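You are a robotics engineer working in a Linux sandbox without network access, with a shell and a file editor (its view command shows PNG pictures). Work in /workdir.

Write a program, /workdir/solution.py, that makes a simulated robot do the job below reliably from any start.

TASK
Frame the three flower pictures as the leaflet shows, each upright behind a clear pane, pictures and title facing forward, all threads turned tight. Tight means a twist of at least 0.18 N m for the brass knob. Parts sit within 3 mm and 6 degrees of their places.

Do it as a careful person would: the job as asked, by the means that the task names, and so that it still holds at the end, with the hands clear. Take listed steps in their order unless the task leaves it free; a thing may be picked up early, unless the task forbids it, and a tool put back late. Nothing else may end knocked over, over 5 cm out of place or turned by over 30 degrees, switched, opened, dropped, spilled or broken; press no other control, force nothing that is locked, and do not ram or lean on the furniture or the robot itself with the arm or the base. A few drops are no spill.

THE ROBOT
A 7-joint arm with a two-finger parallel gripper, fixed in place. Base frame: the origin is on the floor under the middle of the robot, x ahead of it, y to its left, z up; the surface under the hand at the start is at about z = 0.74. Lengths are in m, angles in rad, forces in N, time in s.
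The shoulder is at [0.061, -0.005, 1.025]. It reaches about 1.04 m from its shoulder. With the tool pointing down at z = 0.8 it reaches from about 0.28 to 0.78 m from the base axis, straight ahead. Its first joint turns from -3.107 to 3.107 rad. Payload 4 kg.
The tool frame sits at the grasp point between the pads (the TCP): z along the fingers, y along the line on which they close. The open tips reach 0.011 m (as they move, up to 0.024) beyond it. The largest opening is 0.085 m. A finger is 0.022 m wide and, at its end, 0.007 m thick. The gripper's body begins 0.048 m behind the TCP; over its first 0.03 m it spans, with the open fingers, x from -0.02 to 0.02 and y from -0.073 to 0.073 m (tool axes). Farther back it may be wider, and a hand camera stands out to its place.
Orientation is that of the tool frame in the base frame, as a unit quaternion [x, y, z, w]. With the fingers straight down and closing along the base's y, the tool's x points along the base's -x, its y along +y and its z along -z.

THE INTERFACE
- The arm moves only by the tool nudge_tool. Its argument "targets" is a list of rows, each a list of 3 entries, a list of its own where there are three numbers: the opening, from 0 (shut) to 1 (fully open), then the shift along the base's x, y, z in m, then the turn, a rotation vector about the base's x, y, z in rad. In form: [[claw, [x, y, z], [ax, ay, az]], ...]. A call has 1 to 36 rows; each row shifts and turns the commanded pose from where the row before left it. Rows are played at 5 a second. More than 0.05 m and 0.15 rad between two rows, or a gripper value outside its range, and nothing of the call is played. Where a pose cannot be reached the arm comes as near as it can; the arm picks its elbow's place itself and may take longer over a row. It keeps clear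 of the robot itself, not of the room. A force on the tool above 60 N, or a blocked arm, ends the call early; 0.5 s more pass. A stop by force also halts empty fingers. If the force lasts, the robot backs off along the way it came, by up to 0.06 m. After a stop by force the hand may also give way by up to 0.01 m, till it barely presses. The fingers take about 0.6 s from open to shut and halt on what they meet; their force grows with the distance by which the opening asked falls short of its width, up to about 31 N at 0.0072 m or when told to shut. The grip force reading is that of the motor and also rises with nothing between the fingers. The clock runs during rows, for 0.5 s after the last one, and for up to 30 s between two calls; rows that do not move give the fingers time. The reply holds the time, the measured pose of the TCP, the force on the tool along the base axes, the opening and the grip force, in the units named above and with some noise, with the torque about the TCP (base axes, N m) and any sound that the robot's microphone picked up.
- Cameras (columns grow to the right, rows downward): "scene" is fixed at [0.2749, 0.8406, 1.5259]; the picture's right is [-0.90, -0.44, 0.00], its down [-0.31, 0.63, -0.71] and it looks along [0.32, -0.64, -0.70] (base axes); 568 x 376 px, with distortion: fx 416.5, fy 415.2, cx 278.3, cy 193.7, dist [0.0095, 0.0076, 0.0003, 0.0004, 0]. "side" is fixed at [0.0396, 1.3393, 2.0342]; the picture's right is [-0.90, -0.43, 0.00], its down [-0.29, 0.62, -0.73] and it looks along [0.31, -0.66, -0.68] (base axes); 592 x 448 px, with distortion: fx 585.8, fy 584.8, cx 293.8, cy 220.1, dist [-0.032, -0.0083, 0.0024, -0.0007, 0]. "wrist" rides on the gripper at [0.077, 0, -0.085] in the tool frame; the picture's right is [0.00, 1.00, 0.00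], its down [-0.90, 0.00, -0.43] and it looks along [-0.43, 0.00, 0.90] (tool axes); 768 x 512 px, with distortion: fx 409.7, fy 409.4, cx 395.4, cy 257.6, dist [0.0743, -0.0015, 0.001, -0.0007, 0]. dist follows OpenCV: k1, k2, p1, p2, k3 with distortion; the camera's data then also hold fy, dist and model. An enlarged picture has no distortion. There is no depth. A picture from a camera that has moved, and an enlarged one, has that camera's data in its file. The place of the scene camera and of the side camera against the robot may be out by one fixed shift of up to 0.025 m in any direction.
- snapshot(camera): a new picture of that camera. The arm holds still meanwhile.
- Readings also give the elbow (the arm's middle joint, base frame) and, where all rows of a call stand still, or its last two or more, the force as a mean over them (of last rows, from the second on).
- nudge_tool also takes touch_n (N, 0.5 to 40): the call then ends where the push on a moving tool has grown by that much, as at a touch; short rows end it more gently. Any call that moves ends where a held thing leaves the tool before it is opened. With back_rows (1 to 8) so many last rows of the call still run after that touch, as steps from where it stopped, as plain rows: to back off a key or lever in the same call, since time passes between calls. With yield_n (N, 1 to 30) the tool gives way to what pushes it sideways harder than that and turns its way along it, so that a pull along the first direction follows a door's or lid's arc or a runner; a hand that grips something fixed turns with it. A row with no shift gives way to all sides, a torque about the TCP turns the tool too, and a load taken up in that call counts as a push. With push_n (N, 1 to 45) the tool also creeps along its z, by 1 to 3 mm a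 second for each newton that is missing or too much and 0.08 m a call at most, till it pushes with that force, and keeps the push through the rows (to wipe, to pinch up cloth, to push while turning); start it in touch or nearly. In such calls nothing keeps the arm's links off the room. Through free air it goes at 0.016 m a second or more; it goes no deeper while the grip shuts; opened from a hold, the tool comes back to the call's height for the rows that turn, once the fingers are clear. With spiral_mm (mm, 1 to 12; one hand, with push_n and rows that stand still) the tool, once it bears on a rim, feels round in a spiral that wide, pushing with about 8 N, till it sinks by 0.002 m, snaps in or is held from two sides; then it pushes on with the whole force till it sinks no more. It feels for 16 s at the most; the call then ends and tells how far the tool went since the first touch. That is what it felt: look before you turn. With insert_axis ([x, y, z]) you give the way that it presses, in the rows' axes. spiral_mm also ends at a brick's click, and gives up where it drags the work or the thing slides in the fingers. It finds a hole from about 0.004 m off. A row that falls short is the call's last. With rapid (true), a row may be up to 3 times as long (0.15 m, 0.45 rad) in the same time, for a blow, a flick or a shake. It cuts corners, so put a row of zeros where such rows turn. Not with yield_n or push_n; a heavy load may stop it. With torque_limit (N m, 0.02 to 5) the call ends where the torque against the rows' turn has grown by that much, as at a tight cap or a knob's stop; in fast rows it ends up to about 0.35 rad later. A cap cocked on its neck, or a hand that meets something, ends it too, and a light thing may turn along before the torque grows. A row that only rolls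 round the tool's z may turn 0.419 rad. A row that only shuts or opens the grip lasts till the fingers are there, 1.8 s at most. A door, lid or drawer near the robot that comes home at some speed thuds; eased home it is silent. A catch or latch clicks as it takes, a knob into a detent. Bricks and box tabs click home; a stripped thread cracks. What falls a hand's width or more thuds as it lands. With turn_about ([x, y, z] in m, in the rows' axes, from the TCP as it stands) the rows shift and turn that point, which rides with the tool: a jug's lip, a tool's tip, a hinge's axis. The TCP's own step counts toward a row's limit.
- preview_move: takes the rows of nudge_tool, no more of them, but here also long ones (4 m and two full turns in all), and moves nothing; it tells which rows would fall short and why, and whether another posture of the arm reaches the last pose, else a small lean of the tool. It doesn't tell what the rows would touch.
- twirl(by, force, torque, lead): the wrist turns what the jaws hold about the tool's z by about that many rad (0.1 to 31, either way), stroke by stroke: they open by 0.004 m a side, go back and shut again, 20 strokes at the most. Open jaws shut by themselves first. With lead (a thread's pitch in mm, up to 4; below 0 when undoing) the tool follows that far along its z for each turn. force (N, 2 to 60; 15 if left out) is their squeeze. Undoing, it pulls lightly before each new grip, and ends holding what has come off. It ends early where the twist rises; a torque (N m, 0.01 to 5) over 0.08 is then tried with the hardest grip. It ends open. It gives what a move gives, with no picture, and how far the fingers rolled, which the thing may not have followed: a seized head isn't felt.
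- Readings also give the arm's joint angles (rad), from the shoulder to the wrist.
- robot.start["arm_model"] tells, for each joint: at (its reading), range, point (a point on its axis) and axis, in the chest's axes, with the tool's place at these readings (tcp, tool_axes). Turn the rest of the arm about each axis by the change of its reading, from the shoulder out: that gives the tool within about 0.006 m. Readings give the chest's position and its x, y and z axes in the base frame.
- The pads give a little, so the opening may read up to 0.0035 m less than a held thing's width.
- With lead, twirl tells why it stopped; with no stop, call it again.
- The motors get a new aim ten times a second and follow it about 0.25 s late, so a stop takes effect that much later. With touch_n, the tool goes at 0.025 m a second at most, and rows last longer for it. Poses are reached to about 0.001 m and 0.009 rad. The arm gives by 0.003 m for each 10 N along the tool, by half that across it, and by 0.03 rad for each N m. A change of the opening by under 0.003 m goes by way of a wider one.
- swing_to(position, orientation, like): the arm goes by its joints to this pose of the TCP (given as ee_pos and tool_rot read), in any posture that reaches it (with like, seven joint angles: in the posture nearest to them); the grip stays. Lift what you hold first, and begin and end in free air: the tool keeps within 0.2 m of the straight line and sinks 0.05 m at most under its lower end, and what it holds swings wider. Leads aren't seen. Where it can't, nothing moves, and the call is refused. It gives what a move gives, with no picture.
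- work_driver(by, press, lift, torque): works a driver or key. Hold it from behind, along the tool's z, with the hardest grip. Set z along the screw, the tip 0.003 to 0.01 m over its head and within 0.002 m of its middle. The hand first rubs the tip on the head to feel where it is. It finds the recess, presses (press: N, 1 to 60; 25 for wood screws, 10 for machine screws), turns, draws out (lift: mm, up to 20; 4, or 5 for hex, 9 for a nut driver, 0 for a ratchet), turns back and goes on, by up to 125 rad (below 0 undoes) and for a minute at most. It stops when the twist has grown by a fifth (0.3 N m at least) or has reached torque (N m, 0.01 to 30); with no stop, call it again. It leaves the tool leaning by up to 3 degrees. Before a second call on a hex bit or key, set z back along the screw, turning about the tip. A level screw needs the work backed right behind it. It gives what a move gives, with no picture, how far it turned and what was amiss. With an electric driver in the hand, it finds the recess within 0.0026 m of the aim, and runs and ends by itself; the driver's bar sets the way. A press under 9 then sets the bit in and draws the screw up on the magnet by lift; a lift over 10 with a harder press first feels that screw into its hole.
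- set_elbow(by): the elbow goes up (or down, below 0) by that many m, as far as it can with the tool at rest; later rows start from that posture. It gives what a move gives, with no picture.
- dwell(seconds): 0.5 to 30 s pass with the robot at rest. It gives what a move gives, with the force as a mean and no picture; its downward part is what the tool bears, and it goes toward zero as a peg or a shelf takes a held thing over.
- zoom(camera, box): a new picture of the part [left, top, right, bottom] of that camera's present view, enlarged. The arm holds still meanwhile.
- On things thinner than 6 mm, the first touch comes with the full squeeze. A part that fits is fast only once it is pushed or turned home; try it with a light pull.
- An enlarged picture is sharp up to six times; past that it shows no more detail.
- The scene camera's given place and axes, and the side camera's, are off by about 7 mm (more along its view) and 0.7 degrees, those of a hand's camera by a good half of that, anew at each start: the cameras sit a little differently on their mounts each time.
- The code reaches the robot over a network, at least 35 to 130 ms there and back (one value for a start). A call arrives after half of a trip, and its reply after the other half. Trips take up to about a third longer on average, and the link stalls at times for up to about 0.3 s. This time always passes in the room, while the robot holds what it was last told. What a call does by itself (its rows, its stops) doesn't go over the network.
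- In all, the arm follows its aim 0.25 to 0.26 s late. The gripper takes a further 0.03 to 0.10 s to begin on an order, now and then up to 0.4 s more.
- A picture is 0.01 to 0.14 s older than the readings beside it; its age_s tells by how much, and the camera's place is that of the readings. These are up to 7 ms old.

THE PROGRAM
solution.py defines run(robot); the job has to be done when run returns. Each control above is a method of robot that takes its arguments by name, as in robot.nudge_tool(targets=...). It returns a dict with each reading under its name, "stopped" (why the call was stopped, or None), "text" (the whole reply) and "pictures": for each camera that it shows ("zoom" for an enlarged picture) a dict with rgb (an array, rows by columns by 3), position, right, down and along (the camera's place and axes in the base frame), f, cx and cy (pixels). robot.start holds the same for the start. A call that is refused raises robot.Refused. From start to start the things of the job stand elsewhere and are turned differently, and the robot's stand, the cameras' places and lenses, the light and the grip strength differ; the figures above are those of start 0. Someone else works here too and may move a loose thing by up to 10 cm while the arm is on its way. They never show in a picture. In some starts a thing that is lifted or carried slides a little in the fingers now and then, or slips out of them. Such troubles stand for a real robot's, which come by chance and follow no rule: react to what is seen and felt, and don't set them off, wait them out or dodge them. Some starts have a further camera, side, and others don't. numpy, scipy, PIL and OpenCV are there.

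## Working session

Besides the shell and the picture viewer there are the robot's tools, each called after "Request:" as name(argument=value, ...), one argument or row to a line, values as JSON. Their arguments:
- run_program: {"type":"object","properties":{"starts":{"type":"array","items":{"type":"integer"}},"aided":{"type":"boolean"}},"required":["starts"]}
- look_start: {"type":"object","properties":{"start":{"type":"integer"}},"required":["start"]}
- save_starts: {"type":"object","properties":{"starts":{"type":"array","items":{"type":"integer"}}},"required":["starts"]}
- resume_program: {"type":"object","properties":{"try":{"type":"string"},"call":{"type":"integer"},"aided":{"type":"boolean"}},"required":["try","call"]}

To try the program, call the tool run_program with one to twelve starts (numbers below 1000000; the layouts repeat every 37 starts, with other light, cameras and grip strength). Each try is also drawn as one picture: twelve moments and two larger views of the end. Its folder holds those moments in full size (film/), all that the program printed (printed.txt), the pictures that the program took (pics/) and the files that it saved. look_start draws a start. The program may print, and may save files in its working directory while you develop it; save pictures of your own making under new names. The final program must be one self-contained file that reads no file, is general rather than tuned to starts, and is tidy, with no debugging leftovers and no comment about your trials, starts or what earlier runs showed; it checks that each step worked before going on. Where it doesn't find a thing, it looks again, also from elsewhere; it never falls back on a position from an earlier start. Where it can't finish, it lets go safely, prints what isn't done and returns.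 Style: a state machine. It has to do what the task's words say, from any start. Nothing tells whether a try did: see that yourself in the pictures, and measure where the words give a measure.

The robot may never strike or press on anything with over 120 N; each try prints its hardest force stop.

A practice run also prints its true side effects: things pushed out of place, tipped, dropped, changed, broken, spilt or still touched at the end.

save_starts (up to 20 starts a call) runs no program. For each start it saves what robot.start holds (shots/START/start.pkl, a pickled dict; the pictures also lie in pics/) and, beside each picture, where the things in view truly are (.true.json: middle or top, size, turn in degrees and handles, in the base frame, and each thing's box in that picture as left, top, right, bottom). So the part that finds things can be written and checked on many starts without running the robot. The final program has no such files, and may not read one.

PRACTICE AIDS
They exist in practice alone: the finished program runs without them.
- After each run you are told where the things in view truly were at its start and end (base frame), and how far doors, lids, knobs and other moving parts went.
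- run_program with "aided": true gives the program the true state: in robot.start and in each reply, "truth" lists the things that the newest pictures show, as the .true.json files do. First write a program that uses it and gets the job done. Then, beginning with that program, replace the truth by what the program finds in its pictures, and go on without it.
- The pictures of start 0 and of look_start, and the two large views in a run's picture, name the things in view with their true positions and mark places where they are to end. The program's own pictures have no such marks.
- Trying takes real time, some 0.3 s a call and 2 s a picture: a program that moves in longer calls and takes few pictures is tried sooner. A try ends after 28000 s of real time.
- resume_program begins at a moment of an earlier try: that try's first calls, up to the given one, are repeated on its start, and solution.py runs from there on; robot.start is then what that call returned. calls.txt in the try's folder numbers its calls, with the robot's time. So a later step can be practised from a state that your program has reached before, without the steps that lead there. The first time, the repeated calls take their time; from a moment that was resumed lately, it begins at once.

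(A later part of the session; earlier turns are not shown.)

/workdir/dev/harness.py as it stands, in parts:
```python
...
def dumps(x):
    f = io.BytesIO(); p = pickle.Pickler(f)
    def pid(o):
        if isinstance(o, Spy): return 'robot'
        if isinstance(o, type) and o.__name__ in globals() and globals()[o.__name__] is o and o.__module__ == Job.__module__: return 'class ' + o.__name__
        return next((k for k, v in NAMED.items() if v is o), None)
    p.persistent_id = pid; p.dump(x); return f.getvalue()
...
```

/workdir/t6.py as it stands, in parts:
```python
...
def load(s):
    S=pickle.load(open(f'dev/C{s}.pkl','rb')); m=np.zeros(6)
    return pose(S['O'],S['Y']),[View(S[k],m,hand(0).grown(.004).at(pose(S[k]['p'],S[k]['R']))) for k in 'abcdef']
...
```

```bash
cd /workdir && cat src/g_job.py build.py
```

```text
# ---------------------------------------------------------------------------------- the job

class Job:
    """A state machine: each state is a method that does one step and names the next state."""

    def __init__(self, robot):
        self.arm = Arm(robot)
        self.fixture = None
        self.leaflet = NO_BOXES
        self.parts = []
        self.transfer = None
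        self.held = None            # the held part's pose in the tool frame
        self.tight = []
        self.random = np.random.default_rng(0)

    # The model of the room.

    def obstacles(self, without=None):
        boxes = (GROUND + FURNITURE.grown(0.001)).at(self.fixture) + self.leaflet
        return sum((p.solid.grown(0.001) for p in self.parts if p is not without), boxes)

    def sight_blockers(self, without=None):
        return sum((p.solid for p in self.parts if p is not without and p.kind is not PANE),
                   ROUGH_FIXTURE.solid.at(self.fixture))

    def spots(self, part):
        """Free places on the board where a part can be put down, each with a cost."""
        kind, obstacles, found = part.kind, self.obstacles(part), []
        low, high = np.array(BOARD[::2]) + 0.008, np.array(BOARD[1::2]) - 0.008
        for _ in range(2500):
            rest = turn(Z, 15 * self.random.integers(24)) @ kind.rests[self.random.integers(len(kind.rests))]
            spot = shifted(rest, (*self.random.uniform(low, high), np.abs(rest[2, :3]) @ kind.size / 2))
            corners = kind.solid.at(spot).corners()[0, :, :2]
            if (corners > low).all() and (corners < high).all():
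                gap = kind.solid.at(self.fixture @ shifted(spot, 0.002 * Z)).gap(obstacles[2:])
                if gap > 0.012:
                    found.append((self.fixture @ spot, 15 * (0.03 - gap)))
            if len(found) == 120:
                break
        return found

    def camera_over(self, target, away, bearing, tilt):
        """The tool pose from which the camera looks at a point of the fixture."""
        rotation = (self.fixture @ turn(Z, bearing) @ turn(Y, -tilt))[:3, :3] @ FORWARD
        camera = pose(rotation=rotation) @ CAMERA
        return pose(apply(self.fixture, np.array(target)) - away * camera[:3, 2] - camera[:3, 3], rotation)

    # The states.

    def survey(self):
        self.fixture, self.parts, self.leaflet = self.guess()
        self.arm.claw, views = 0.022, []
        for target, away, bearing, tilt in (((-0.06, -0.25, 0), 0.40, 0, 25), ((-0.02, 0, 0.02), 0.32, 75, 50),
                                            ((-0.06, 0, 0), 0.40, 0, 25), ((-0.06, 0.24, 0), 0.40, 15, 30),
                                            ((-0.02, 0.02, 0.02), 0.30, -35, 10)):
            self.arm.travel(self.camera_over(target, away, bearing, tilt), self.obstacles())
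            views.append(self.arm.look())
        start = self.fixture
        self.fixture, share = fit_outline(ROUGH_FIXTURE, self.fixture, views, [0.01] * 3 + [0.0005, 0.0005, 0.02],
                                          [0.012, 0.008, 0.006, 0.004, 0.003, 0.002, 0.0015],
                                          self.sight_blockers()[1:], mount_spread=[0.004] * 3 + [0.005] * 3)
        self.fixture, share2 = fit_outline(FIXTURE, self.fixture, views, [0.003] * 3 + [0.0005, 0.0005, 0.005],
                                           [0.0015, 0.001, 0.001], self.sight_blockers()[1:], mount_spread=[0.002] * 3 + [0.003] * 3)
        note("fixture", share, share2, off(start, self.fixture), "mount", self.arm.mount * 1e3)
        return "choose"

    def choose(self):
        filled = [p.place for p in self.parts]
        for part in self.parts:
            if part.kind is KNOB and part.place and part.place not in self.tight:
                return "tighten"
        place = next((p for p in PLACES if p not in filled), None)
        if place is None:
            return "done"
        options = []
        for part in self.parts:
            if part.kind is place.kind and part.place is None:
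                planner = Planner(self.arm, part, self.obstacles(part))
                options.append(planner.transfer(place, self.fixture @ place.pose, lambda kind: self.spots(part)))
        options = [o for o in options if o]
        if not options:
            raise Setback(f"no way to take the {place.kind.name}")
        t = self.transfer = min(options, key=lambda o: o.cost)
        note("plan", t.part.kind.name, apply(inverse(self.fixture), t.part.pose[:3, 3]), "to", apply(inverse(self.fixture), t.target[:3, 3]), "tilt", t.grasp.tilt, "cost", t.cost, "fall", t.fall)
        return "approach"

    def approach(self):
        arm, t = self.arm, self.transfer
        part, tool = t.part, t.part.pose @ t.alike @ t.grasp.tool
        arm.claw = opened(t.grasp)
        arm.travel(backed(tool, STANDOFF), self.obstacles(), then=[tool, shifted(tool, LIFT * Z)])
        view = arm.look()
        level = pose(part.pose[:3, 3], self.fixture[:3, :3])
        start = part.pose
        if self.recheck(part):
            return "choose"
        part.pose, share = fit_outline(part.kind, part.pose, [view], [0.004, 0.004, 0.0003, 0.002, 0.002, 0.03],
                                       [0.004, 0.003, 0.002, 0.001, 0.001], self.sight_blockers(part), level)
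        note("seen", share, off(start, part.pose, level))
        return "grasp"

    def grasp(self):
        arm, t = self.arm, self.transfer
        tool = t.part.pose @ t.alike @ t.grasp.tool
        arm.close_in(tool, -tool[:3, 2], (0.045, 0.03))
        if arm.feel(tool, 6, 0.005):
            note("met", arm.reply["text"])
            arm.move(backed(tool, STANDOFF))
            raise Setback("the fingers met something")
        note("at grasp", off(tool, arm.pose), arm.reply["wrist_force"])
        arm.grip(0.0)
        note("gripped", arm.opening, arm.reply["grasp_force"], off(tool, arm.pose), arm.reply["wrist_force"])
        if abs(arm.opening - t.grasp.width) > 0.004:
            arm.grip(opened(t.grasp))
            arm.move(backed(tool, STANDOFF))
            raise Setback("the grip missed")
        slip = inverse(arm.pose) @ tool
        self.held = twist(np.r_[slip[:3, 3] * (1, 0, 1), turn_between(pose(), slip) * Y]) @ inverse(t.grasp.tool)
        self.see_held("first")
        arm.move(shifted(arm.pose, LIFT * Z), step=0.015)
        return "carry"

    def see_held(self, tag=""):
        arm, t = self.arm, self.transfer
        view = arm.look()
        start, pads = view.tool @ self.held, view.tool @ pose(0.015 * Z)
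        seen, share = fit_outline(t.part.kind, start, [view], [0.003, 0.0004, 0.003, 0.004, 0.04, 0.004],
                                  [0.003, 0.002, 0.001, 0.001], self.sight_blockers(t.part), pads)
        note("held", tag, share, off(start, seen, pads), "end", off(start, seen, start @ pose(-t.part.kind.size[2] / 2 * Z)), arm.opening)
        return inverse(view.tool) @ seen, share

    def carry(self):
        arm, t = self.arm, self.transfer
        obstacles, load = self.obstacles(t.part), t.part.kind.solid.at(self.held)
        tool = t.target @ inverse(self.held)
        rise = (t.place.entry if t.place else 0) + 0.02
        while not load.at(shifted(tool, rise * Z)).clear_of(obstacles, 0.008):
            rise += 0.004
        arm.travel(shifted(tool, rise * Z), obstacles, load, then=[shifted(tool, t.fall * Z)])
        self.tries = 0
        return "put"

    def put(self):
        arm, t = self.arm, self.transfer
        held, share = self.see_held("hover")
        if share > 0.6 and distance(held @ pose(-t.part.kind.size[2] / 2 * Z), self.held @ pose(-t.part.kind.size[2] / 2 * Z)) > 0.002:
            self.held = held
        dither = self.fixture[:3, :3] @ [(0, 0, 0), (0.0015, 0, 0), (-0.0015, 0, 0), (0, 0.0015, 0), (0, -0.0015, 0)][self.tries]
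        tool, entry = shifted(t.target, dither) @ inverse(self.held), t.place.entry if t.place else 0
        end = apply(self.held, -t.part.kind.size[2] / 2 * Z)

        def above(height):
            return shifted(tool, height * Z)

        def miss():
            return ((apply(arm.pose, end) - apply(tool, end)) @ self.fixture[:3, :3] * 1e3).round(1), (turn_between(tool, arm.pose) * 1e3).round(), arm.reply["wrist_force"], arm.reply["torque"]

        arm.close_in(tool, Z, (entry + 0.011, entry + 0.004), end)
        note("over", *miss())
        if t.part.kind is KNOB and t.place:
            return "done"
        if entry > 0.01:
            met = arm.feel(above(entry - 0.008), 6, 0.002, end)
            note("entry", met, *miss())
            if met:
                arm.look()
                arm.move(above(entry + 0.02))
                self.tries += 1
                return "put"
            met = arm.feel(above(t.fall or 0.007), 10, 0.005, end)
            note("down", met, *miss())
        if not t.fall or entry <= 0.01:
            met = arm.feel(above(t.fall or -0.003), 5, 0.0015, end)
            note("seat", met, *miss())
        arm.grip(opened(t.grasp))
        t.part.pose, t.part.place, self.held = t.target, t.place, None
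        arm.move(backed(arm.pose, STANDOFF), step=0.025)
        seen, share = fit_outline(t.part.kind, t.target, [arm.look()], [0.002, 0.002, 0.004, 0.01, 0.01, 0.03],
                                  [0.003, 0.002, 0.001, 0.001], self.sight_blockers(t.part))
        note("put", share, off(t.target, seen))
        return "choose"


import glob,sys
s=''.join(open(f).read() for f in sorted(glob.glob('/workdir/src/*.py')))
for a in sys.argv[1:]:
    s+='\n'+(open(a).read() if a.endswith('.py') else a)+'\n'
open('/workdir/solution.py','w').write(s.rstrip()+'\n')
```

```bash
cd /workdir; for f in dev/harness.py dev/run1.py dev/truth.py dev/lib.py dev/k1.py dev/k2.py dev/fake.py dev/mont.py t9.py t15.py t16.py t17.py t18.py t19.py; do echo "=== $f"; cat $f; done; nproc; free -g
```

```text
=== dev/harness.py
# ---- dev harness (not part of the final program)
import pickle, io, time, traceback
np.set_printoptions(precision=3, suppress=True, linewidth=220)
def off(a, b, frame=None):
    f = a if frame is None else frame
    c = inverse(f) @ b @ inverse(a) @ f
    if frame is not None and distance(frame, a) > 0.13: c[:3, 3] = (b[:3, 3] - a[:3, 3]) @ f[:3, :3]
    return "[" + " ".join(f"{v:.1f}" for v in c[:3, 3] * 1e3) + " | " + " ".join(f"{v:.0f}" for v in turn_between(pose(), c) * 1e3) + "]"
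SPY = None
def note(*a):
    print(f"#{SPY.n} t{SPY.t:.0f}" if SPY else "", *[f"{v:.3f}" if isinstance(v, float) else str(v).replace("\n", " | ") for v in a])
class Spy:
    def __init__(s, robot, n=0):
        s.r, s.n, s.t, s.log, s.Refused, s.start, s.truth = robot, n, 0, [], robot.Refused, robot.start, robot.start.get('truth')
    def __getattr__(s, name):
        def call(**kw):
            s.n += 1
            r = getattr(s.r, name)(**kw)
            s.t = r.get('time', s.t)
            if r.get('pictures') and r.get('truth'): s.truth = r['truth']
            s.log.append((s.n, name, kw, {k: v for k, v in r.items() if k != 'pictures'}))
            if name == 'preview_move' and 'fall short' in r['text']: note('PREVIEW', r['text'][:200])
            if r.get('sound') or r.get('heard'): note('SOUND', r.get('sound'), r.get('heard'))
            if name == 'set_elbow': note('ELBOW', r['elbow'], r['joint angles'], r['ee_pos'], r['text'][:100])
            return r
        return call
NAMED = {'POST': POST, 'PANE': PANE, 'PLATE': PLATE, 'RAIL': RAIL, 'KNOB': KNOB, **{f'PIC{i}': p for i, p in enumerate(PICTURES)}, **{f'PL{i}': p for i, p in enumerate(PLACES)}}
def dumps(x):
    f = io.BytesIO(); p = pickle.Pickler(f)
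    def pid(o):
        if isinstance(o, Spy): return 'robot'
        if isinstance(o, type) and o.__name__ in globals() and globals()[o.__name__] is o and o.__module__ == Job.__module__: return 'class ' + o.__name__
        return next((k for k, v in NAMED.items() if v is o), None)
    p.persistent_id = pid; p.dump(x); return f.getvalue()
def loads(b, robot=None):
    u = pickle.Unpickler(io.BytesIO(b))
    u.persistent_load = lambda k: robot if k == 'robot' else globals()[k[6:]] if k.startswith('class ') else NAMED[k]
    return u.load()
=== dev/run1.py
def guess(self):
    T = SPY.truth; F = true_fixture(T)
    return F, true_parts(T, F), Boxes.spanning((0.0, 0.03, -.3, .3, -0.02, 0.3)).at(F @ pose((0.16, 0, 0)) @ turn(Y, 25))
def recheck(self, part):
    seen = [p for p in true_parts(SPY.truth, self.fixture) if p.kind is part.kind]
    if any(distance(p.pose, part.pose) < 0.006 for p in seen): return False
    T = SPY.snapshot(camera='scene')['truth']
    new = [p for p in true_parts(T, self.fixture) if p.kind is part.kind and all(distance(p.pose, q.pose) > 0.006 for q in self.parts)]
    note('MOVED', part.pose[:3, 3], [p.pose[:3, 3] for p in new]); part.pose = new[0].pose
    return True
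Job.guess, Job.recheck = guess, recheck
def run(robot):
    global SPY
    SPY = Spy(robot); job = Job(SPY); state = 'survey'; saved = {}; fails = 0
    if RESUME:
        state, blob = pickle.load(open(f'/workdir/runs/{RESUME[0]}/dev.pkl', 'rb'))['saved'][RESUME[1]]
        job.__dict__.update(loads(blob, SPY)); SPY.n = RESUME[1]; state = globals().get("FIRST", state)
    try:
        while state != 'done':
            saved[SPY.n] = (state, dumps(job.__dict__)); note('==', state, job.arm.reply['joint angles'])
            try: state = getattr(job, state)()
            except Setback as e:
                note('SETBACK', e); fails += 1
                if fails > 4 or state not in ('grasp', 'approach'): raise
                SPY.snapshot(camera='scene'); job.recheck(job.transfer.part); state = 'choose'
    except Exception:
        print(traceback.format_exc())
    saved[SPY.n] = (state, dumps(job.__dict__))
    pickle.dump(dict(saved=saved, log=SPY.log), open('dev.pkl', 'wb'))
=== dev/truth.py
KINDS={'grooved post':POST,'fern picture':PICTURES[0],'rose picture':PICTURES[1],'poppy picture':PICTURES[2],'acrylic pane':PANE,'top rail':RAIL,'brass knob':KNOB,'title plate':PLATE}
def true_fixture(T):
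    t=[x for x in T if x['name']=='title plate'][0]
    F=turn(Z,t['yaw']+90); F[:3,3]=np.array(t['centre'])+F[:3,:3]@[.18,-.1,-.011]; return F
def true_parts(T,F):
    out=[]
    for t in T:
        if t['name'] not in KINDS: continue
        k=KINDS[t['name']]; R=turn(Z,t['yaw']+90)
        if t['tilt']:
            s=1
            if k is RAIL: s=np.sign(apply(inverse(F),np.array(t['centre']))[0])*np.sign(R[:3,0]@F[:3,0])
            R=R@turn(Y,s*t['tilt'])
        out.append(Part(k,pose(t['centre'],R[:3,:3])))
    return out
=== dev/lib.py
import glob,sys,json,os,pickle,time
for f in sorted(glob.glob('/workdir/src/*.py')): exec(compile(open(f).read(),f,'exec'))
np.set_printoptions(precision=3,suppress=True,linewidth=200)
def shot(s):
    st=pickle.load(open(f'/workdir/shots/{s}/start.pkl','rb'))
    T={}
    for c in ('scene','side','wrist'):
        p=f'/workdir/shots/{s}/pics/000_{c}.true.json'
        if os.path.exists(p):
            for x in json.load(open(p))['things']: T[(x['name'],tuple(x['centre']))]=x
    return st,list(T.values())
exec(open('/workdir/dev/truth.py').read())
exec(open('/workdir/dev/harness.py').read())
def runlog(run):
    d=pickle.load(open(f'/workdir/runs/{run}/dev.pkl','rb')); return d
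def tool_of(r): return pose(r['ee_pos'],Rotation.from_quat(r['tool_rot']).as_matrix())
def runviews(run,mount,cam='wrist'):
    """call number -> View"""
    d=runlog(run); fs=sorted(f for f in glob.glob(f'/workdir/runs/{run}/pics/*_{cam}.json') if not os.path.basename(f).startswith('000'))
    calls=[c for c in d['log'] if (c[1]=='snapshot' and c[2]['camera']==cam) or (cam=='zoom' and c[1]=='zoom')]; out={}
    for f,c in zip(fs[len(fs)-len(calls):],calls):
        j=json.load(open(f)); j['rgb']=cv2.imread(f[:-4]+'png')[...,::-1].copy(); r=[x[3] for x in d['log'] if x[0]<c[0] and 'ee_pos' in x[3]][-1]; t=tool_of(r)
        out[c[0]]=View(j,mount,float(np.clip(r['opening'],0,.085))); out[c[0]].ee=t; out[c[0]].reply=r; out[c[0]].truth=c[3].get('truth')
    if cam=='wrist':
        b=np.median([v.ee[:3,3]-(v.given@inverse(CAMERA))[:3,3] for v in out.values()],axis=0)
        for v in out.values(): v.given=shifted(v.given,b)
    return out
def state(run,n):
    s=runlog(run)['saved']; k=max(k for k in s if k<=n); return loads(s[k][1])
def draw(v,sh,F,sc=1,others=NO_BOXES,im=None,col=(0,255,0)):
    if im is None: im=cv2.resize(v.rgb,None,fx=sc,fy=sc,interpolation=cv2.INTER_CUBIC)
    for u in visible_outline(v,sh.outline,F,others+v.hand+sh.solid.grown(-.0004).at(F))[1]: cv2.circle(im,tuple(np.round(((u+.5)*sc-.5)*16).astype(int)),14,col,-1,cv2.LINE_AA,4)
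    return im
def save(im,f='/workdir/pics/m.png'): cv2.imwrite(f,np.ascontiguousarray(im[...,::-1]))
def grid(ims,cols):
    ims=list(ims)+[np.zeros_like(ims[0])]*(-len(ims)%cols); return np.vstack([np.hstack(ims[i:i+cols]) for i in range(0,len(ims),cols)])

def cviews(s,mount):
    S=pickle.load(open(f'/workdir/dev/C{s}.pkl','rb')); vs=[View(S[k],mount,0.0) for k in 'abcdef']
    o=np.median([S[k]['p']-v.tool[:3,3] for k,v in zip('abcdef',vs)],axis=0)
    vs.append(View(S['start']['wrist'],mount,.085))
    for v in vs: v.given=shifted(v.given,o)
    return pose(S['O'],S['Y']),S['truth'],vs
=== dev/k1.py
ALL=list(PLACES); PLACES[:]=[ALL[i] for i in ONLY]
KNOB.grasps = [Grasp(spin @ pose(0.0165*Z, g.tool[:3,:3]), g.width, g.tilt, g.cost) for spin in KNOB_TURNS[:6] for g in grasps_across(Y, 0.025, [(0.006 * Z, 0)], ((0.007,0.0),))]
_choose=Job.choose
def choose(self):
    place = next((p for p in PLACES if p not in [q.place for q in self.parts]), None)
    if place is ALL[11]: KNOB.tilts=((24,0),(26,0))
    if place is ALL[12]: KNOB.tilts=((-1,0),(1,0))
    return _choose(self)
Job.choose=choose
_put=Job.put
def put(self):
    s=_put(self); return 'experiment' if s=='done' else s
Job.put=put
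def experiment(self):
    arm,t=self.arm,self.transfer
    K=t.target.copy()
    def show(tag):
        k=arm.pose@self.held
        note(tag,'knob',((k[:3,3]-K[:3,3])*1e3).round(1),'yaw %.0f'%np.degrees(np.arctan2(k[1,0],k[0,0])),'F',arm.reply['wrist_force'],'T',arm.reply['torque'],'o %.4f'%arm.opening,arm.reply['grasp_force'],arm.reply['stopped'] or '',[l for l in arm.reply['text'].split('\n') if 'sound' in l or 'hear' in l or 'mic' in l] or '')
    def truth():
        v=arm.look(); x=[x for x in SPY.truth if x['name']=='brass knob' and np.linalg.norm(x['centre']-K[:3,3])<.05]
        note('   truth',[(x['centre'],x.get('yaw'),x.get('tilt')) for x in x]); return x[0]['centre'][2]-K[2,3] if x else None
    tool=K@inverse(self.held); end=apply(self.held,-0.015*Z)
    arm.feel(shifted(tool,0.002*Z),3,0.0015,end); show('touch'); note(arm.reply['text'])
    h=truth()
    if t.grasp.tilt==0:
        for i in range(4):
            arm.read(SPY.twirl(by=3.0 if i==0 else 28,force=10,torque=0.26,lead=1.0)); show('twirl'); note(arm.reply['text']); h=truth()
            if h<0.0012 and i and arm.reply['stopped']: break
    else:
        home=arm.shoulder-K[:3,3]; back=-arm.pose[:3,2]
        phi=np.arctan2(np.cross(home,back)[2],home[:2]@back[:2]); note('phi',np.degrees(phi))
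        H=[(arm.pose@self.held)[2,3]-K[2,3]]
        def sweep(by,drop=0.0,swing=0.14,**o):
            n=int(np.ceil(abs(by)/swing))
            k=inverse(K)@arm.pose@self.held; yaw=np.arctan2(k[1,0],k[0,0])
            ps=[pose(K[:3,3]+(H[0]-drop*i/n)*Z,rotation_of((yaw+by*i/n)*Z)@K[:3,:3])@inverse(self.held) for i in range(1,n+1)]
            H[0]-=drop
            return arm.play(arm.rows(ps,swing=.15),**o)
        def azimuth():
            back=-arm.pose[:3,2]; return np.arctan2(np.cross(home,back)[2],home[:2]@back[:2])
        sweep(np.radians(60)-phi); show('back'); truth()
        for stroke in range(32):
            if stroke<2:
                for i in range(3):
                    s=sweep(-np.radians(40),0.0004); show(f's{stroke}.{i}')
            else:
                s=sweep(-np.radians(60)-azimuth(),0.0,torque_limit=0.15); show(f's{stroke}')
            if s:
                truth(); arm.grip(0.0)
                for i in range(4):
                    sweep(-0.04,swing=.02); show('more')
                    if arm.reply['torque'][2]>0.26: break
                if arm.reply['torque'][2]>0.2: break
            arm.grip(0.036)
            if stroke<3 or stroke%4==0:
                show('open'); h=truth()
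                if h is None: return 'done'
                if stroke>1: H[0]=h
            sweep(np.radians(60)-azimuth())
            arm.grip(0.0 if stroke<2 else 0.0235)
            if stroke<6: show('shut')
    arm.grip(0.04); truth()
    t.part.pose, t.part.place, self.held = t.target, t.place, None; self.tight.append(t.place)
    arm.move(backed(arm.pose, STANDOFF), step=0.025)
    return 'choose'
Job.experiment=experiment
=== dev/k2.py
ALL=list(PLACES); PLACES[:]=[ALL[i] for i in ONLY]
KNOB.tilts=((14,0),(16,0))
_put=Job.put
def put(self):
    s=_put(self); return 'experiment' if s=='done' else s
Job.put=put
def experiment(self):
    arm,t=self.arm,self.transfer
    K=t.target.copy(); head=apply(self.held,0.006*Z)
    def show(tag):
        note(tag,'head',((apply(arm.pose,head)-K[:3,3]-0.006*Z)*1e3).round(1),'F',arm.reply['wrist_force'],'T',arm.reply['torque'],'o %.4f'%arm.opening,arm.reply['grasp_force'],np.array(arm.reply['joint angles']).round(2),(arm.reply['stopped'] or '')[:60])
    def truth():
        v=arm.look(); x=[x for x in SPY.truth if x['name']=='brass knob' and np.linalg.norm(x['centre']-K[:3,3])<.05]
        note('   truth',[((np.array(x['centre'])-K[:3,3])*1e3,x.get('yaw'),x.get('tilt')) for x in x]); return x[0]['centre'][2]-K[2,3] if x else None
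    tool=K@inverse(self.held); end=apply(self.held,-0.015*Z)
    arm.feel(shifted(tool,0.002*Z),3,0.0015,end); show('touch'); note(head)
    h=truth(); W=arm.opening
    axis=arm.pose[:3,2].copy()
    def roll(by,**o):
        n=int(np.ceil(abs(by)/0.4)); return arm.play([arm.row(spin=axis*by/n)]*n,**o)
    q7=lambda: arm.reply['joint angles'][6]
    for cycle in range(5):
        arm.grip(W-0.0012); show('shut')
        o=[{},{},dict(yield_n=2),dict(torque_limit=0.08),dict(torque_limit=0.08)][cycle]
        total=q7()+2.4; parts=max(1,round(total/1.2)) if cycle<3 else 1
        for i in range(parts): roll(total/parts,**o); show(f'fwd{cycle}')
        arm.grip(W+0.012); show('open'); h=truth()
        if h is None: return 'done'
        total=q7()-2.4; parts=4 if cycle<1 else 1
        for i in range(parts): roll(total/parts); show(f'back{cycle}')
        arm.play([arm.row(shift=-0.0008*Z)])
    arm.read(SPY.twirl(by=28,force=10,torque=0.26,lead=1.0)); show('twirl'); note(arm.reply['text'][-200:]); h=truth()
    arm.grip(0.04)
    arm.move(backed(arm.pose, STANDOFF), step=0.025)
    k=[p for p in self.parts if p.kind is KNOB and p is not t.part][0]
    return 'done'
Job.experiment=experiment
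_grasp=Job.grasp
=== dev/fake.py
# kinematic stand-in robot: no physics, for catching plain bugs offline
class Fake:
    class Refused(Exception): pass
    def __init__(s,st,T):
        s.start=dict(st,truth=T); s.T=T; s.p=pose(st['ee_pos'],Rotation.from_quat(st['tool_rot']).as_matrix()); s.t=0; s.o=.085
    def reply(s,**k): return dict(dict(stopped=None,text='',time=s.t,ee_pos=s.p[:3,3].copy(),tool_rot=Rotation.from_matrix(s.p[:3,:3]).as_quat(),opening=s.o,grasp_force=0,wrist_force=[0,0,0],torque=[0,0,0],truth=s.T,elbow=[0,0,1.4]),**{'joint angles':[0]*7},**k)
    def nudge_tool(s,targets,**k):
        assert len(targets)<=36
        for c,d,w in targets:
            assert np.linalg.norm(d)<=.05 and np.linalg.norm(w)<=.42
            s.p=pose(s.p[:3,3]+d,rotation_of(w)@s.p[:3,:3]); s.o=c*.085; s.t+=.2
        s.t+=.6; return s.reply()
    def preview_move(s,targets): return dict(text='every row is in reach')
    def swing_to(s,position,orientation,like): s.p=pose(position,Rotation.from_quat(orientation).as_matrix()); s.t+=8; return s.reply()
    def snapshot(s,camera):
        c=s.p@CAMERA; return s.reply(pictures={camera:dict(s.start['pictures']['wrist'],rgb=np.zeros((512,768,3),np.uint8),position=c[:3,3],right=c[:3,0],down=c[:3,1],along=c[:3,2])})
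=== dev/mont.py
import sys
from PIL import Image, ImageDraw
# mont.py out cols scale files...
out,cols,sc=sys.argv[1],int(sys.argv[2]),float(sys.argv[3]); fs=sys.argv[4:]
ims=[Image.open(f).convert('RGB') for f in fs]
w=int(max(i.size[0] for i in ims)*sc); h=int(max(i.size[1] for i in ims)*sc)
W=Image.new('RGB',(w*cols,h*((len(ims)+cols-1)//cols)))
for k,(m,f) in enumerate(zip(ims,fs)):
    m=m.resize((int(m.size[0]*sc),int(m.size[1]*sc)),Image.LANCZOS); ImageDraw.Draw(m).text((3,3),f.split('/')[-1],fill=(0,255,0))
    W.paste(m,((k%cols)*w,(k//cols)*h))
W.save(out)
=== t9.py
exec(open('dev/lib.py').read()); exec(open('solution.py').read()); exec(open('dev/fake.py').read())
Job.recheck=lambda s,p:False
os.chdir('/tmp'); run(Fake(*shot(int(sys.argv[1]))))
=== t15.py
exec(open('dev/lib.py').read())
for s in range(20):
    st,T=shot(s); F=true_fixture(T); out=[]
    for c in ('scene','side'):
        if c in st['pictures']:
            t=time.time(); m,G=find_board([View(st['pictures'][c],np.zeros(6))],np.array([.061,0,1.025])); out+=[c,round(m,2),off(F,G),round(time.time()-t,1)]
    print(s,*out)
for s in (1,3,5,16):
    F,T,vs=cviews(s,np.zeros(6)); m,G=find_board(vs[:3],np.array([.061,0,1.025])); print(s,m,off(F,G))
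=== t16.py
exec(open('dev/lib.py').read())
sets={}
for s in (1,3,5,16):
    mount=np.zeros(6); F,T,vs=cviews(s,mount); vs=vs[:6]
    m,G=find_board(vs[:3],np.array([.061,0,1.025]))
    G,sh=fit_outline(ROUGH_FIXTURE,G,vs,[0.01]*3+[0.0005,0.0005,0.03],[0.014,0.01,0.008,0.006,0.004,0.003,0.002,0.0015],mount_spread=[0.004]*3+[0.005]*3)
    G,sh2=fit_outline(FIXTURE,G,vs,[0.003]*3+[0.0005,0.0005,0.005],[0.0015,0.001,0.001],mount_spread=[0.002]*3+[0.003]*3)
    print(s,sh,sh2,off(F,G),mount*1e3,[np.round(apply(inverse(G),v.eye),2) for v in vs])
    sets[s]=(G,T,vs)
for run in ('011_start0','012_start5'):
    st=state(run,16); vs=[v for n,v in runviews(run,st['arm'].mount).items() if n<=15]; sets[run]=(st['fixture'],shot(int(run.split('start')[1]))[1],vs)
open('dev/sets.pkl','wb').write(dumps(sets))
ims=[]
for s in (1,16,'012_start5'):
    G,T,vs=sets[s]
    P=plane(G,0.014,(0,0),(.34,.52),.002); tot=0;cnt=0
    for v in vs:
        t,seen=tints_at(v,P); b,sb=tints_at(v,plane(G,0,(-.06,0),(.16,.4),.01)); ref=np.median(b[sb],axis=0); print(s,ref)
        tot=tot+(t-ref)*seen[...,None]; cnt=cnt+seen[...,None]
    im=(tot/np.maximum(cnt,1))[::-1,::-1]
    ims+=[np.repeat(np.clip(128+im[...,i:i+1]*k,0,255),3,2).astype(np.uint8) for i,k in enumerate((120,130,300))]
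save(grid(ims,3))
=== t17.py
exec(open('dev/lib.py').read())
from scipy.optimize import least_squares
st=state('008_start0',16); F=st['fixture']; V=runviews('008_start0',st['arm'].mount); a,b=V[27],V[68]
for pa,pb in (((271,33),(49,14)),((745,26),(523,21)),((293,330),(79,344)),((675,337),(511,345))):
    r=least_squares(lambda p: np.r_[a.project(p[None])[0]-pa,b.project(p[None])[0]-pb],apply(F,np.array([.3,0,.1]))); print(apply(inverse(F),r.x),r.fun)
ims=[]
for run,n in (('011_start0',None),):
    st=state(run,16); V=runviews(run,st['arm'].mount)
    for n,v in V.items():
        for x in v.truth or []:
            if x['name']=='brass knob':
                c=np.array(x['centre']); d=c-v.eye; el=np.degrees(np.arccos(-unit(d)[2])); p=v.project(c[None])[0]
                if v.inside(p[None],40)[0] and np.linalg.norm(d)<.33 and (el>35 or x['tilt'] or n in(278,293)):
                    s=410*.025/(d@v.pose[:3,2]); M=np.array([[s/150,0,p[0]-s],[0,s/150,p[1]-s]]); im=cv2.warpAffine(v.rgb,M,(300,300),flags=cv2.INTER_CUBIC|cv2.WARP_INVERSE_MAP)
                    cv2.putText(im,f"{n} el{el:.0f} d{np.linalg.norm(d):.2f} t{x['tilt']}",(3,15),0,.5,(0,255,0)); ims.append(im)
save(grid(ims[:15],5))
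=== t18.py
exec(open('dev/lib.py').read())
st=state('011_start0',16); V=runviews('011_start0',st['arm'].mount)
def knob(z0=.002,z1=.012,rn=.008,r=.0128,rt=.006):
    return Shape(np.vstack([circle(z1*Z,r,24),circle(z0*Z,r,24),circle(.015*Z,rt,12),circle(-.015*Z,rn,16),cylinder(0,0,z0,z1,r,.003),cylinder(0,0,-.015,-.002,rn,.003)]),
      sum((Boxes.spanning((-r*.9,r*.9,-r*.37,r*.37,z0,z1),(-rn*.9,rn*.9,-rn*.37,rn*.37,-.015,z0)).at(turn(Z,a)) for a in (0,45,90,135)),NO_BOXES))
K=knob(); ims=[]
grp=[77,82,86,92,95,18]
c=[np.array(x['centre']) for x in V[77].truth if x['name']=='brass knob' and x['centre'][0]<.5][0]
board=GROUND.at(st['fixture'])[1:]
P,sh=fit_outline(K,pose(c),[V[n] for n in grp],[.002,.002,.001,0,0,0],[.002,.001,.001],board); print(P[:3,3],sh)
for name,vals in (('z0',[0,.001,.0015,.002,.003,.004]),('z1',[.01,.011,.0115,.012,.013]),('rn',[.007,.0075,.008,.0085]),('r',[.0125,.0128,.013])):
    print(name,[(v,round(fit_outline(knob(**{name:v}),P,[V[n] for n in grp],[.001,.001,.0001,0,0,0],[.001,.001],board)[1],2)) for v in vals])
def crop(v,P):
    d=P[:3,3]-v.eye; p=v.project(P[None,:3,3])[0]; s=410*.025/(d@v.pose[:3,2]); M=np.array([[s/190,0,p[0]-s],[0,s/190,p[1]-s]]); im=cv2.warpAffine(v.rgb,M,(380,380),flags=cv2.INTER_CUBIC|cv2.WARP_INVERSE_MAP)
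    for u in visible_outline(v,K.outline,P,v.hand+K.solid.grown(-.0004).at(P))[1]: cv2.circle(im,tuple(((u-p+s)*190/s).round().astype(int)),2,(0,255,255),-1)
    return im
ims=[crop(V[n],P) for n in (77,86,92,95)]
for n in (278,301,313,315):
    c=[np.array(x['centre']) for x in V[n].truth if x['name']=='brass knob' and x['centre'][1]<.35][0]
    Q,sh=fit_outline(K,pose(c),[V[n]],[.002,.002,.0003,0,0,0],[.002,.001,.001]); print(n,c,Q[:3,3]-c,sh); ims.append(crop(V[n],Q))
save(grid(ims,4))
=== t19.py
exec(open('dev/lib.py').read())
st=state('008_start0',16); V=runviews('008_start0',st['arm'].mount); ims=[]
for n in (118,137,156,127,146,165):
    S=state('008_start0',n); t=S['transfer']; v=V[n]
    P=t.part.pose if S['held'] is None else v.tool@S['held']
    y,z=np.meshgrid(np.linspace(.0405,-.0405,162),np.linspace(.056,-.056,224)); pts=apply(P,np.stack([0*y-.0015,y,z],-1))
    px=v.project(pts.reshape(-1,3)).reshape(224,162,2); ims.append(v.sample(v.rgb,px))
    T=v.sample(v.log,px)@TINTS; g=cv2.resize(T,(3,4),interpolation=cv2.INTER_AREA); print(t.part.kind.name,n,'warm',g[...,1].round(1).tolist(),'purple',g[...,2].round(1).tolist())
save(cv2.resize(grid(ims,6),None,fx=1.5,fy=1.5))
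2
               total        used        free      shared  buff/cache   available
Mem:               3           0           3           0           0           3
Swap:              0           0           0
```

View /workdir/start0/pics/000_scene.png

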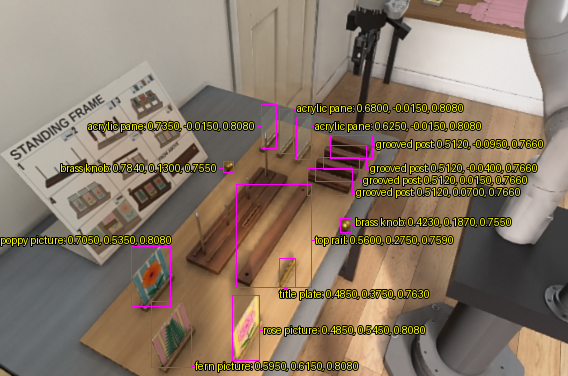

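```bash
cd /workdir && ls runs runs/012_start5 shots/0 shots/0/pics; python -c "
import json;d=json.load(open('shots/0/pics/000_scene.true.json'));print(json.dumps(d)[:3000])"
```

```text
runs:
002_start0
003_start0
004_start0
005_start0
006_start1
006_start16
006_start3
006_start5
007_start0
008_start0
009_start0
010_start0
011_start0
012_start5

runs/012_start5:
calls.txt
dev.pkl
film
film.png
pics
printed.txt
solution.py

shots/0:
pics
start.pkl

shots/0/pics:
000_scene.json
000_scene.png
000_scene.true.json
000_side.json
000_side.png
000_side.true.json
000_wrist.json
000_wrist.png
000_wrist.true.json
{"time_s": 0.0, "things": [{"name": "grooved post", "centre": [0.512, 0.07, 0.766], "size": [0.022, 0.028, 0.114], "yaw": -90.0, "tilt": 90, "foot_top_z": [0.752, 0.78], "box": [307, 168, 352, 195]}, {"name": "grooved post", "centre": [0.512, 0.015, 0.766], "size": [0.022, 0.028, 0.114], "yaw": -90.0, "tilt": 90, "foot_top_z": [0.752, 0.78], "box": [315, 157, 359, 181]}, {"name": "grooved post", "centre": [0.512, -0.04, 0.766], "size": [0.022, 0.028, 0.114], "yaw": -90.0, "tilt": 90, "foot_top_z": [0.752, 0.78], "box": [323, 145, 366, 169]}, {"name": "grooved post", "centre": [0.512, -0.095, 0.766], "size": [0.022, 0.028, 0.114], "yaw": -90.0, "tilt": 90, "foot_top_z": [0.752, 0.78], "box": [330, 135, 372, 158]}, {"name": "fern picture", "centre": [0.595, 0.615, 0.808], "size": [0.081, 0.003, 0.112], "yaw": -90.0, "tilt": 0, "foot_top_z": [0.752, 0.864], "box": [151, 301, 191, 367]}, {"name": "acrylic pane", "centre": [0.625, -0.015, 0.808], "size": [0.081, 0.003, 0.112], "yaw": -90.0, "tilt": 0, "foot_top_z": [0.752, 0.864], "box": [296, 116, 311, 159]}, {"name": "rose picture", "centre": [0.485, 0.545, 0.808], "size": [0.081, 0.003, 0.112], "yaw": -90.0, "tilt": 0, "foot_top_z":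 [0.752, 0.864], "box": [232, 295, 259, 360]}, {"name": "acrylic pane", "centre": [0.68, -0.015, 0.808], "size": [0.081, 0.003, 0.112], "yaw": -90.0, "tilt": 0, "foot_top_z": [0.752, 0.864], "box": [279, 109, 293, 153]}, {"name": "poppy picture", "centre": [0.705, 0.535, 0.808], "size": [0.081, 0.003, 0.112], "yaw": -90.0, "tilt": 0, "foot_top_z": [0.752, 0.864], "box": [131, 246, 170, 306]}, {"name": "acrylic pane", "centre": [0.735, -0.015, 0.808], "size": [0.081, 0.003, 0.112], "yaw": -90.0, "tilt": 0, "foot_top_z": [0.752, 0.864], "box": [261, 104, 276, 148]}, {"name": "top rail", "centre": [0.56, 0.275, 0.759], "size": [0.324, 0.032, 0.014], "yaw": -90.0, "tilt": 0, "foot_top_z": [0.752, 0.766], "box": [236, 184, 311, 287]}, {"name": "title plate", "centre": [0.485, 0.375, 0.763], "size": [0.07, 0.003, 0.022], "yaw": -90.0, "tilt": 0, "foot_top_z": [0.752, 0.774], "box": [279, 258, 295, 287]}, {"name": "brass knob", "centre": [0.423, 0.187, 0.755], "size": [0.026, 0.026, 0.03], "yaw": -68.0, "tilt": 0, "foot_top_z": [0.74, 0.77], "box": [340, 218, 351, 232]}, {"name": "brass knob", "centre": [0.784, 0.13, 0.755], "size": [0.026, 0.026, 0.03], "yaw": -32.0, "tilt": 0, "foot_top_z": [0.74, 0.77], "box": [223, 161, 233, 172]}]}
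```

```bash
cd /workdir && python dev/mont.py pics/m.png 5 0.68 $(for i in $(seq 0 19); do echo shots/$i/pics/000_scene.png; done)
```

```text
(no output)
```

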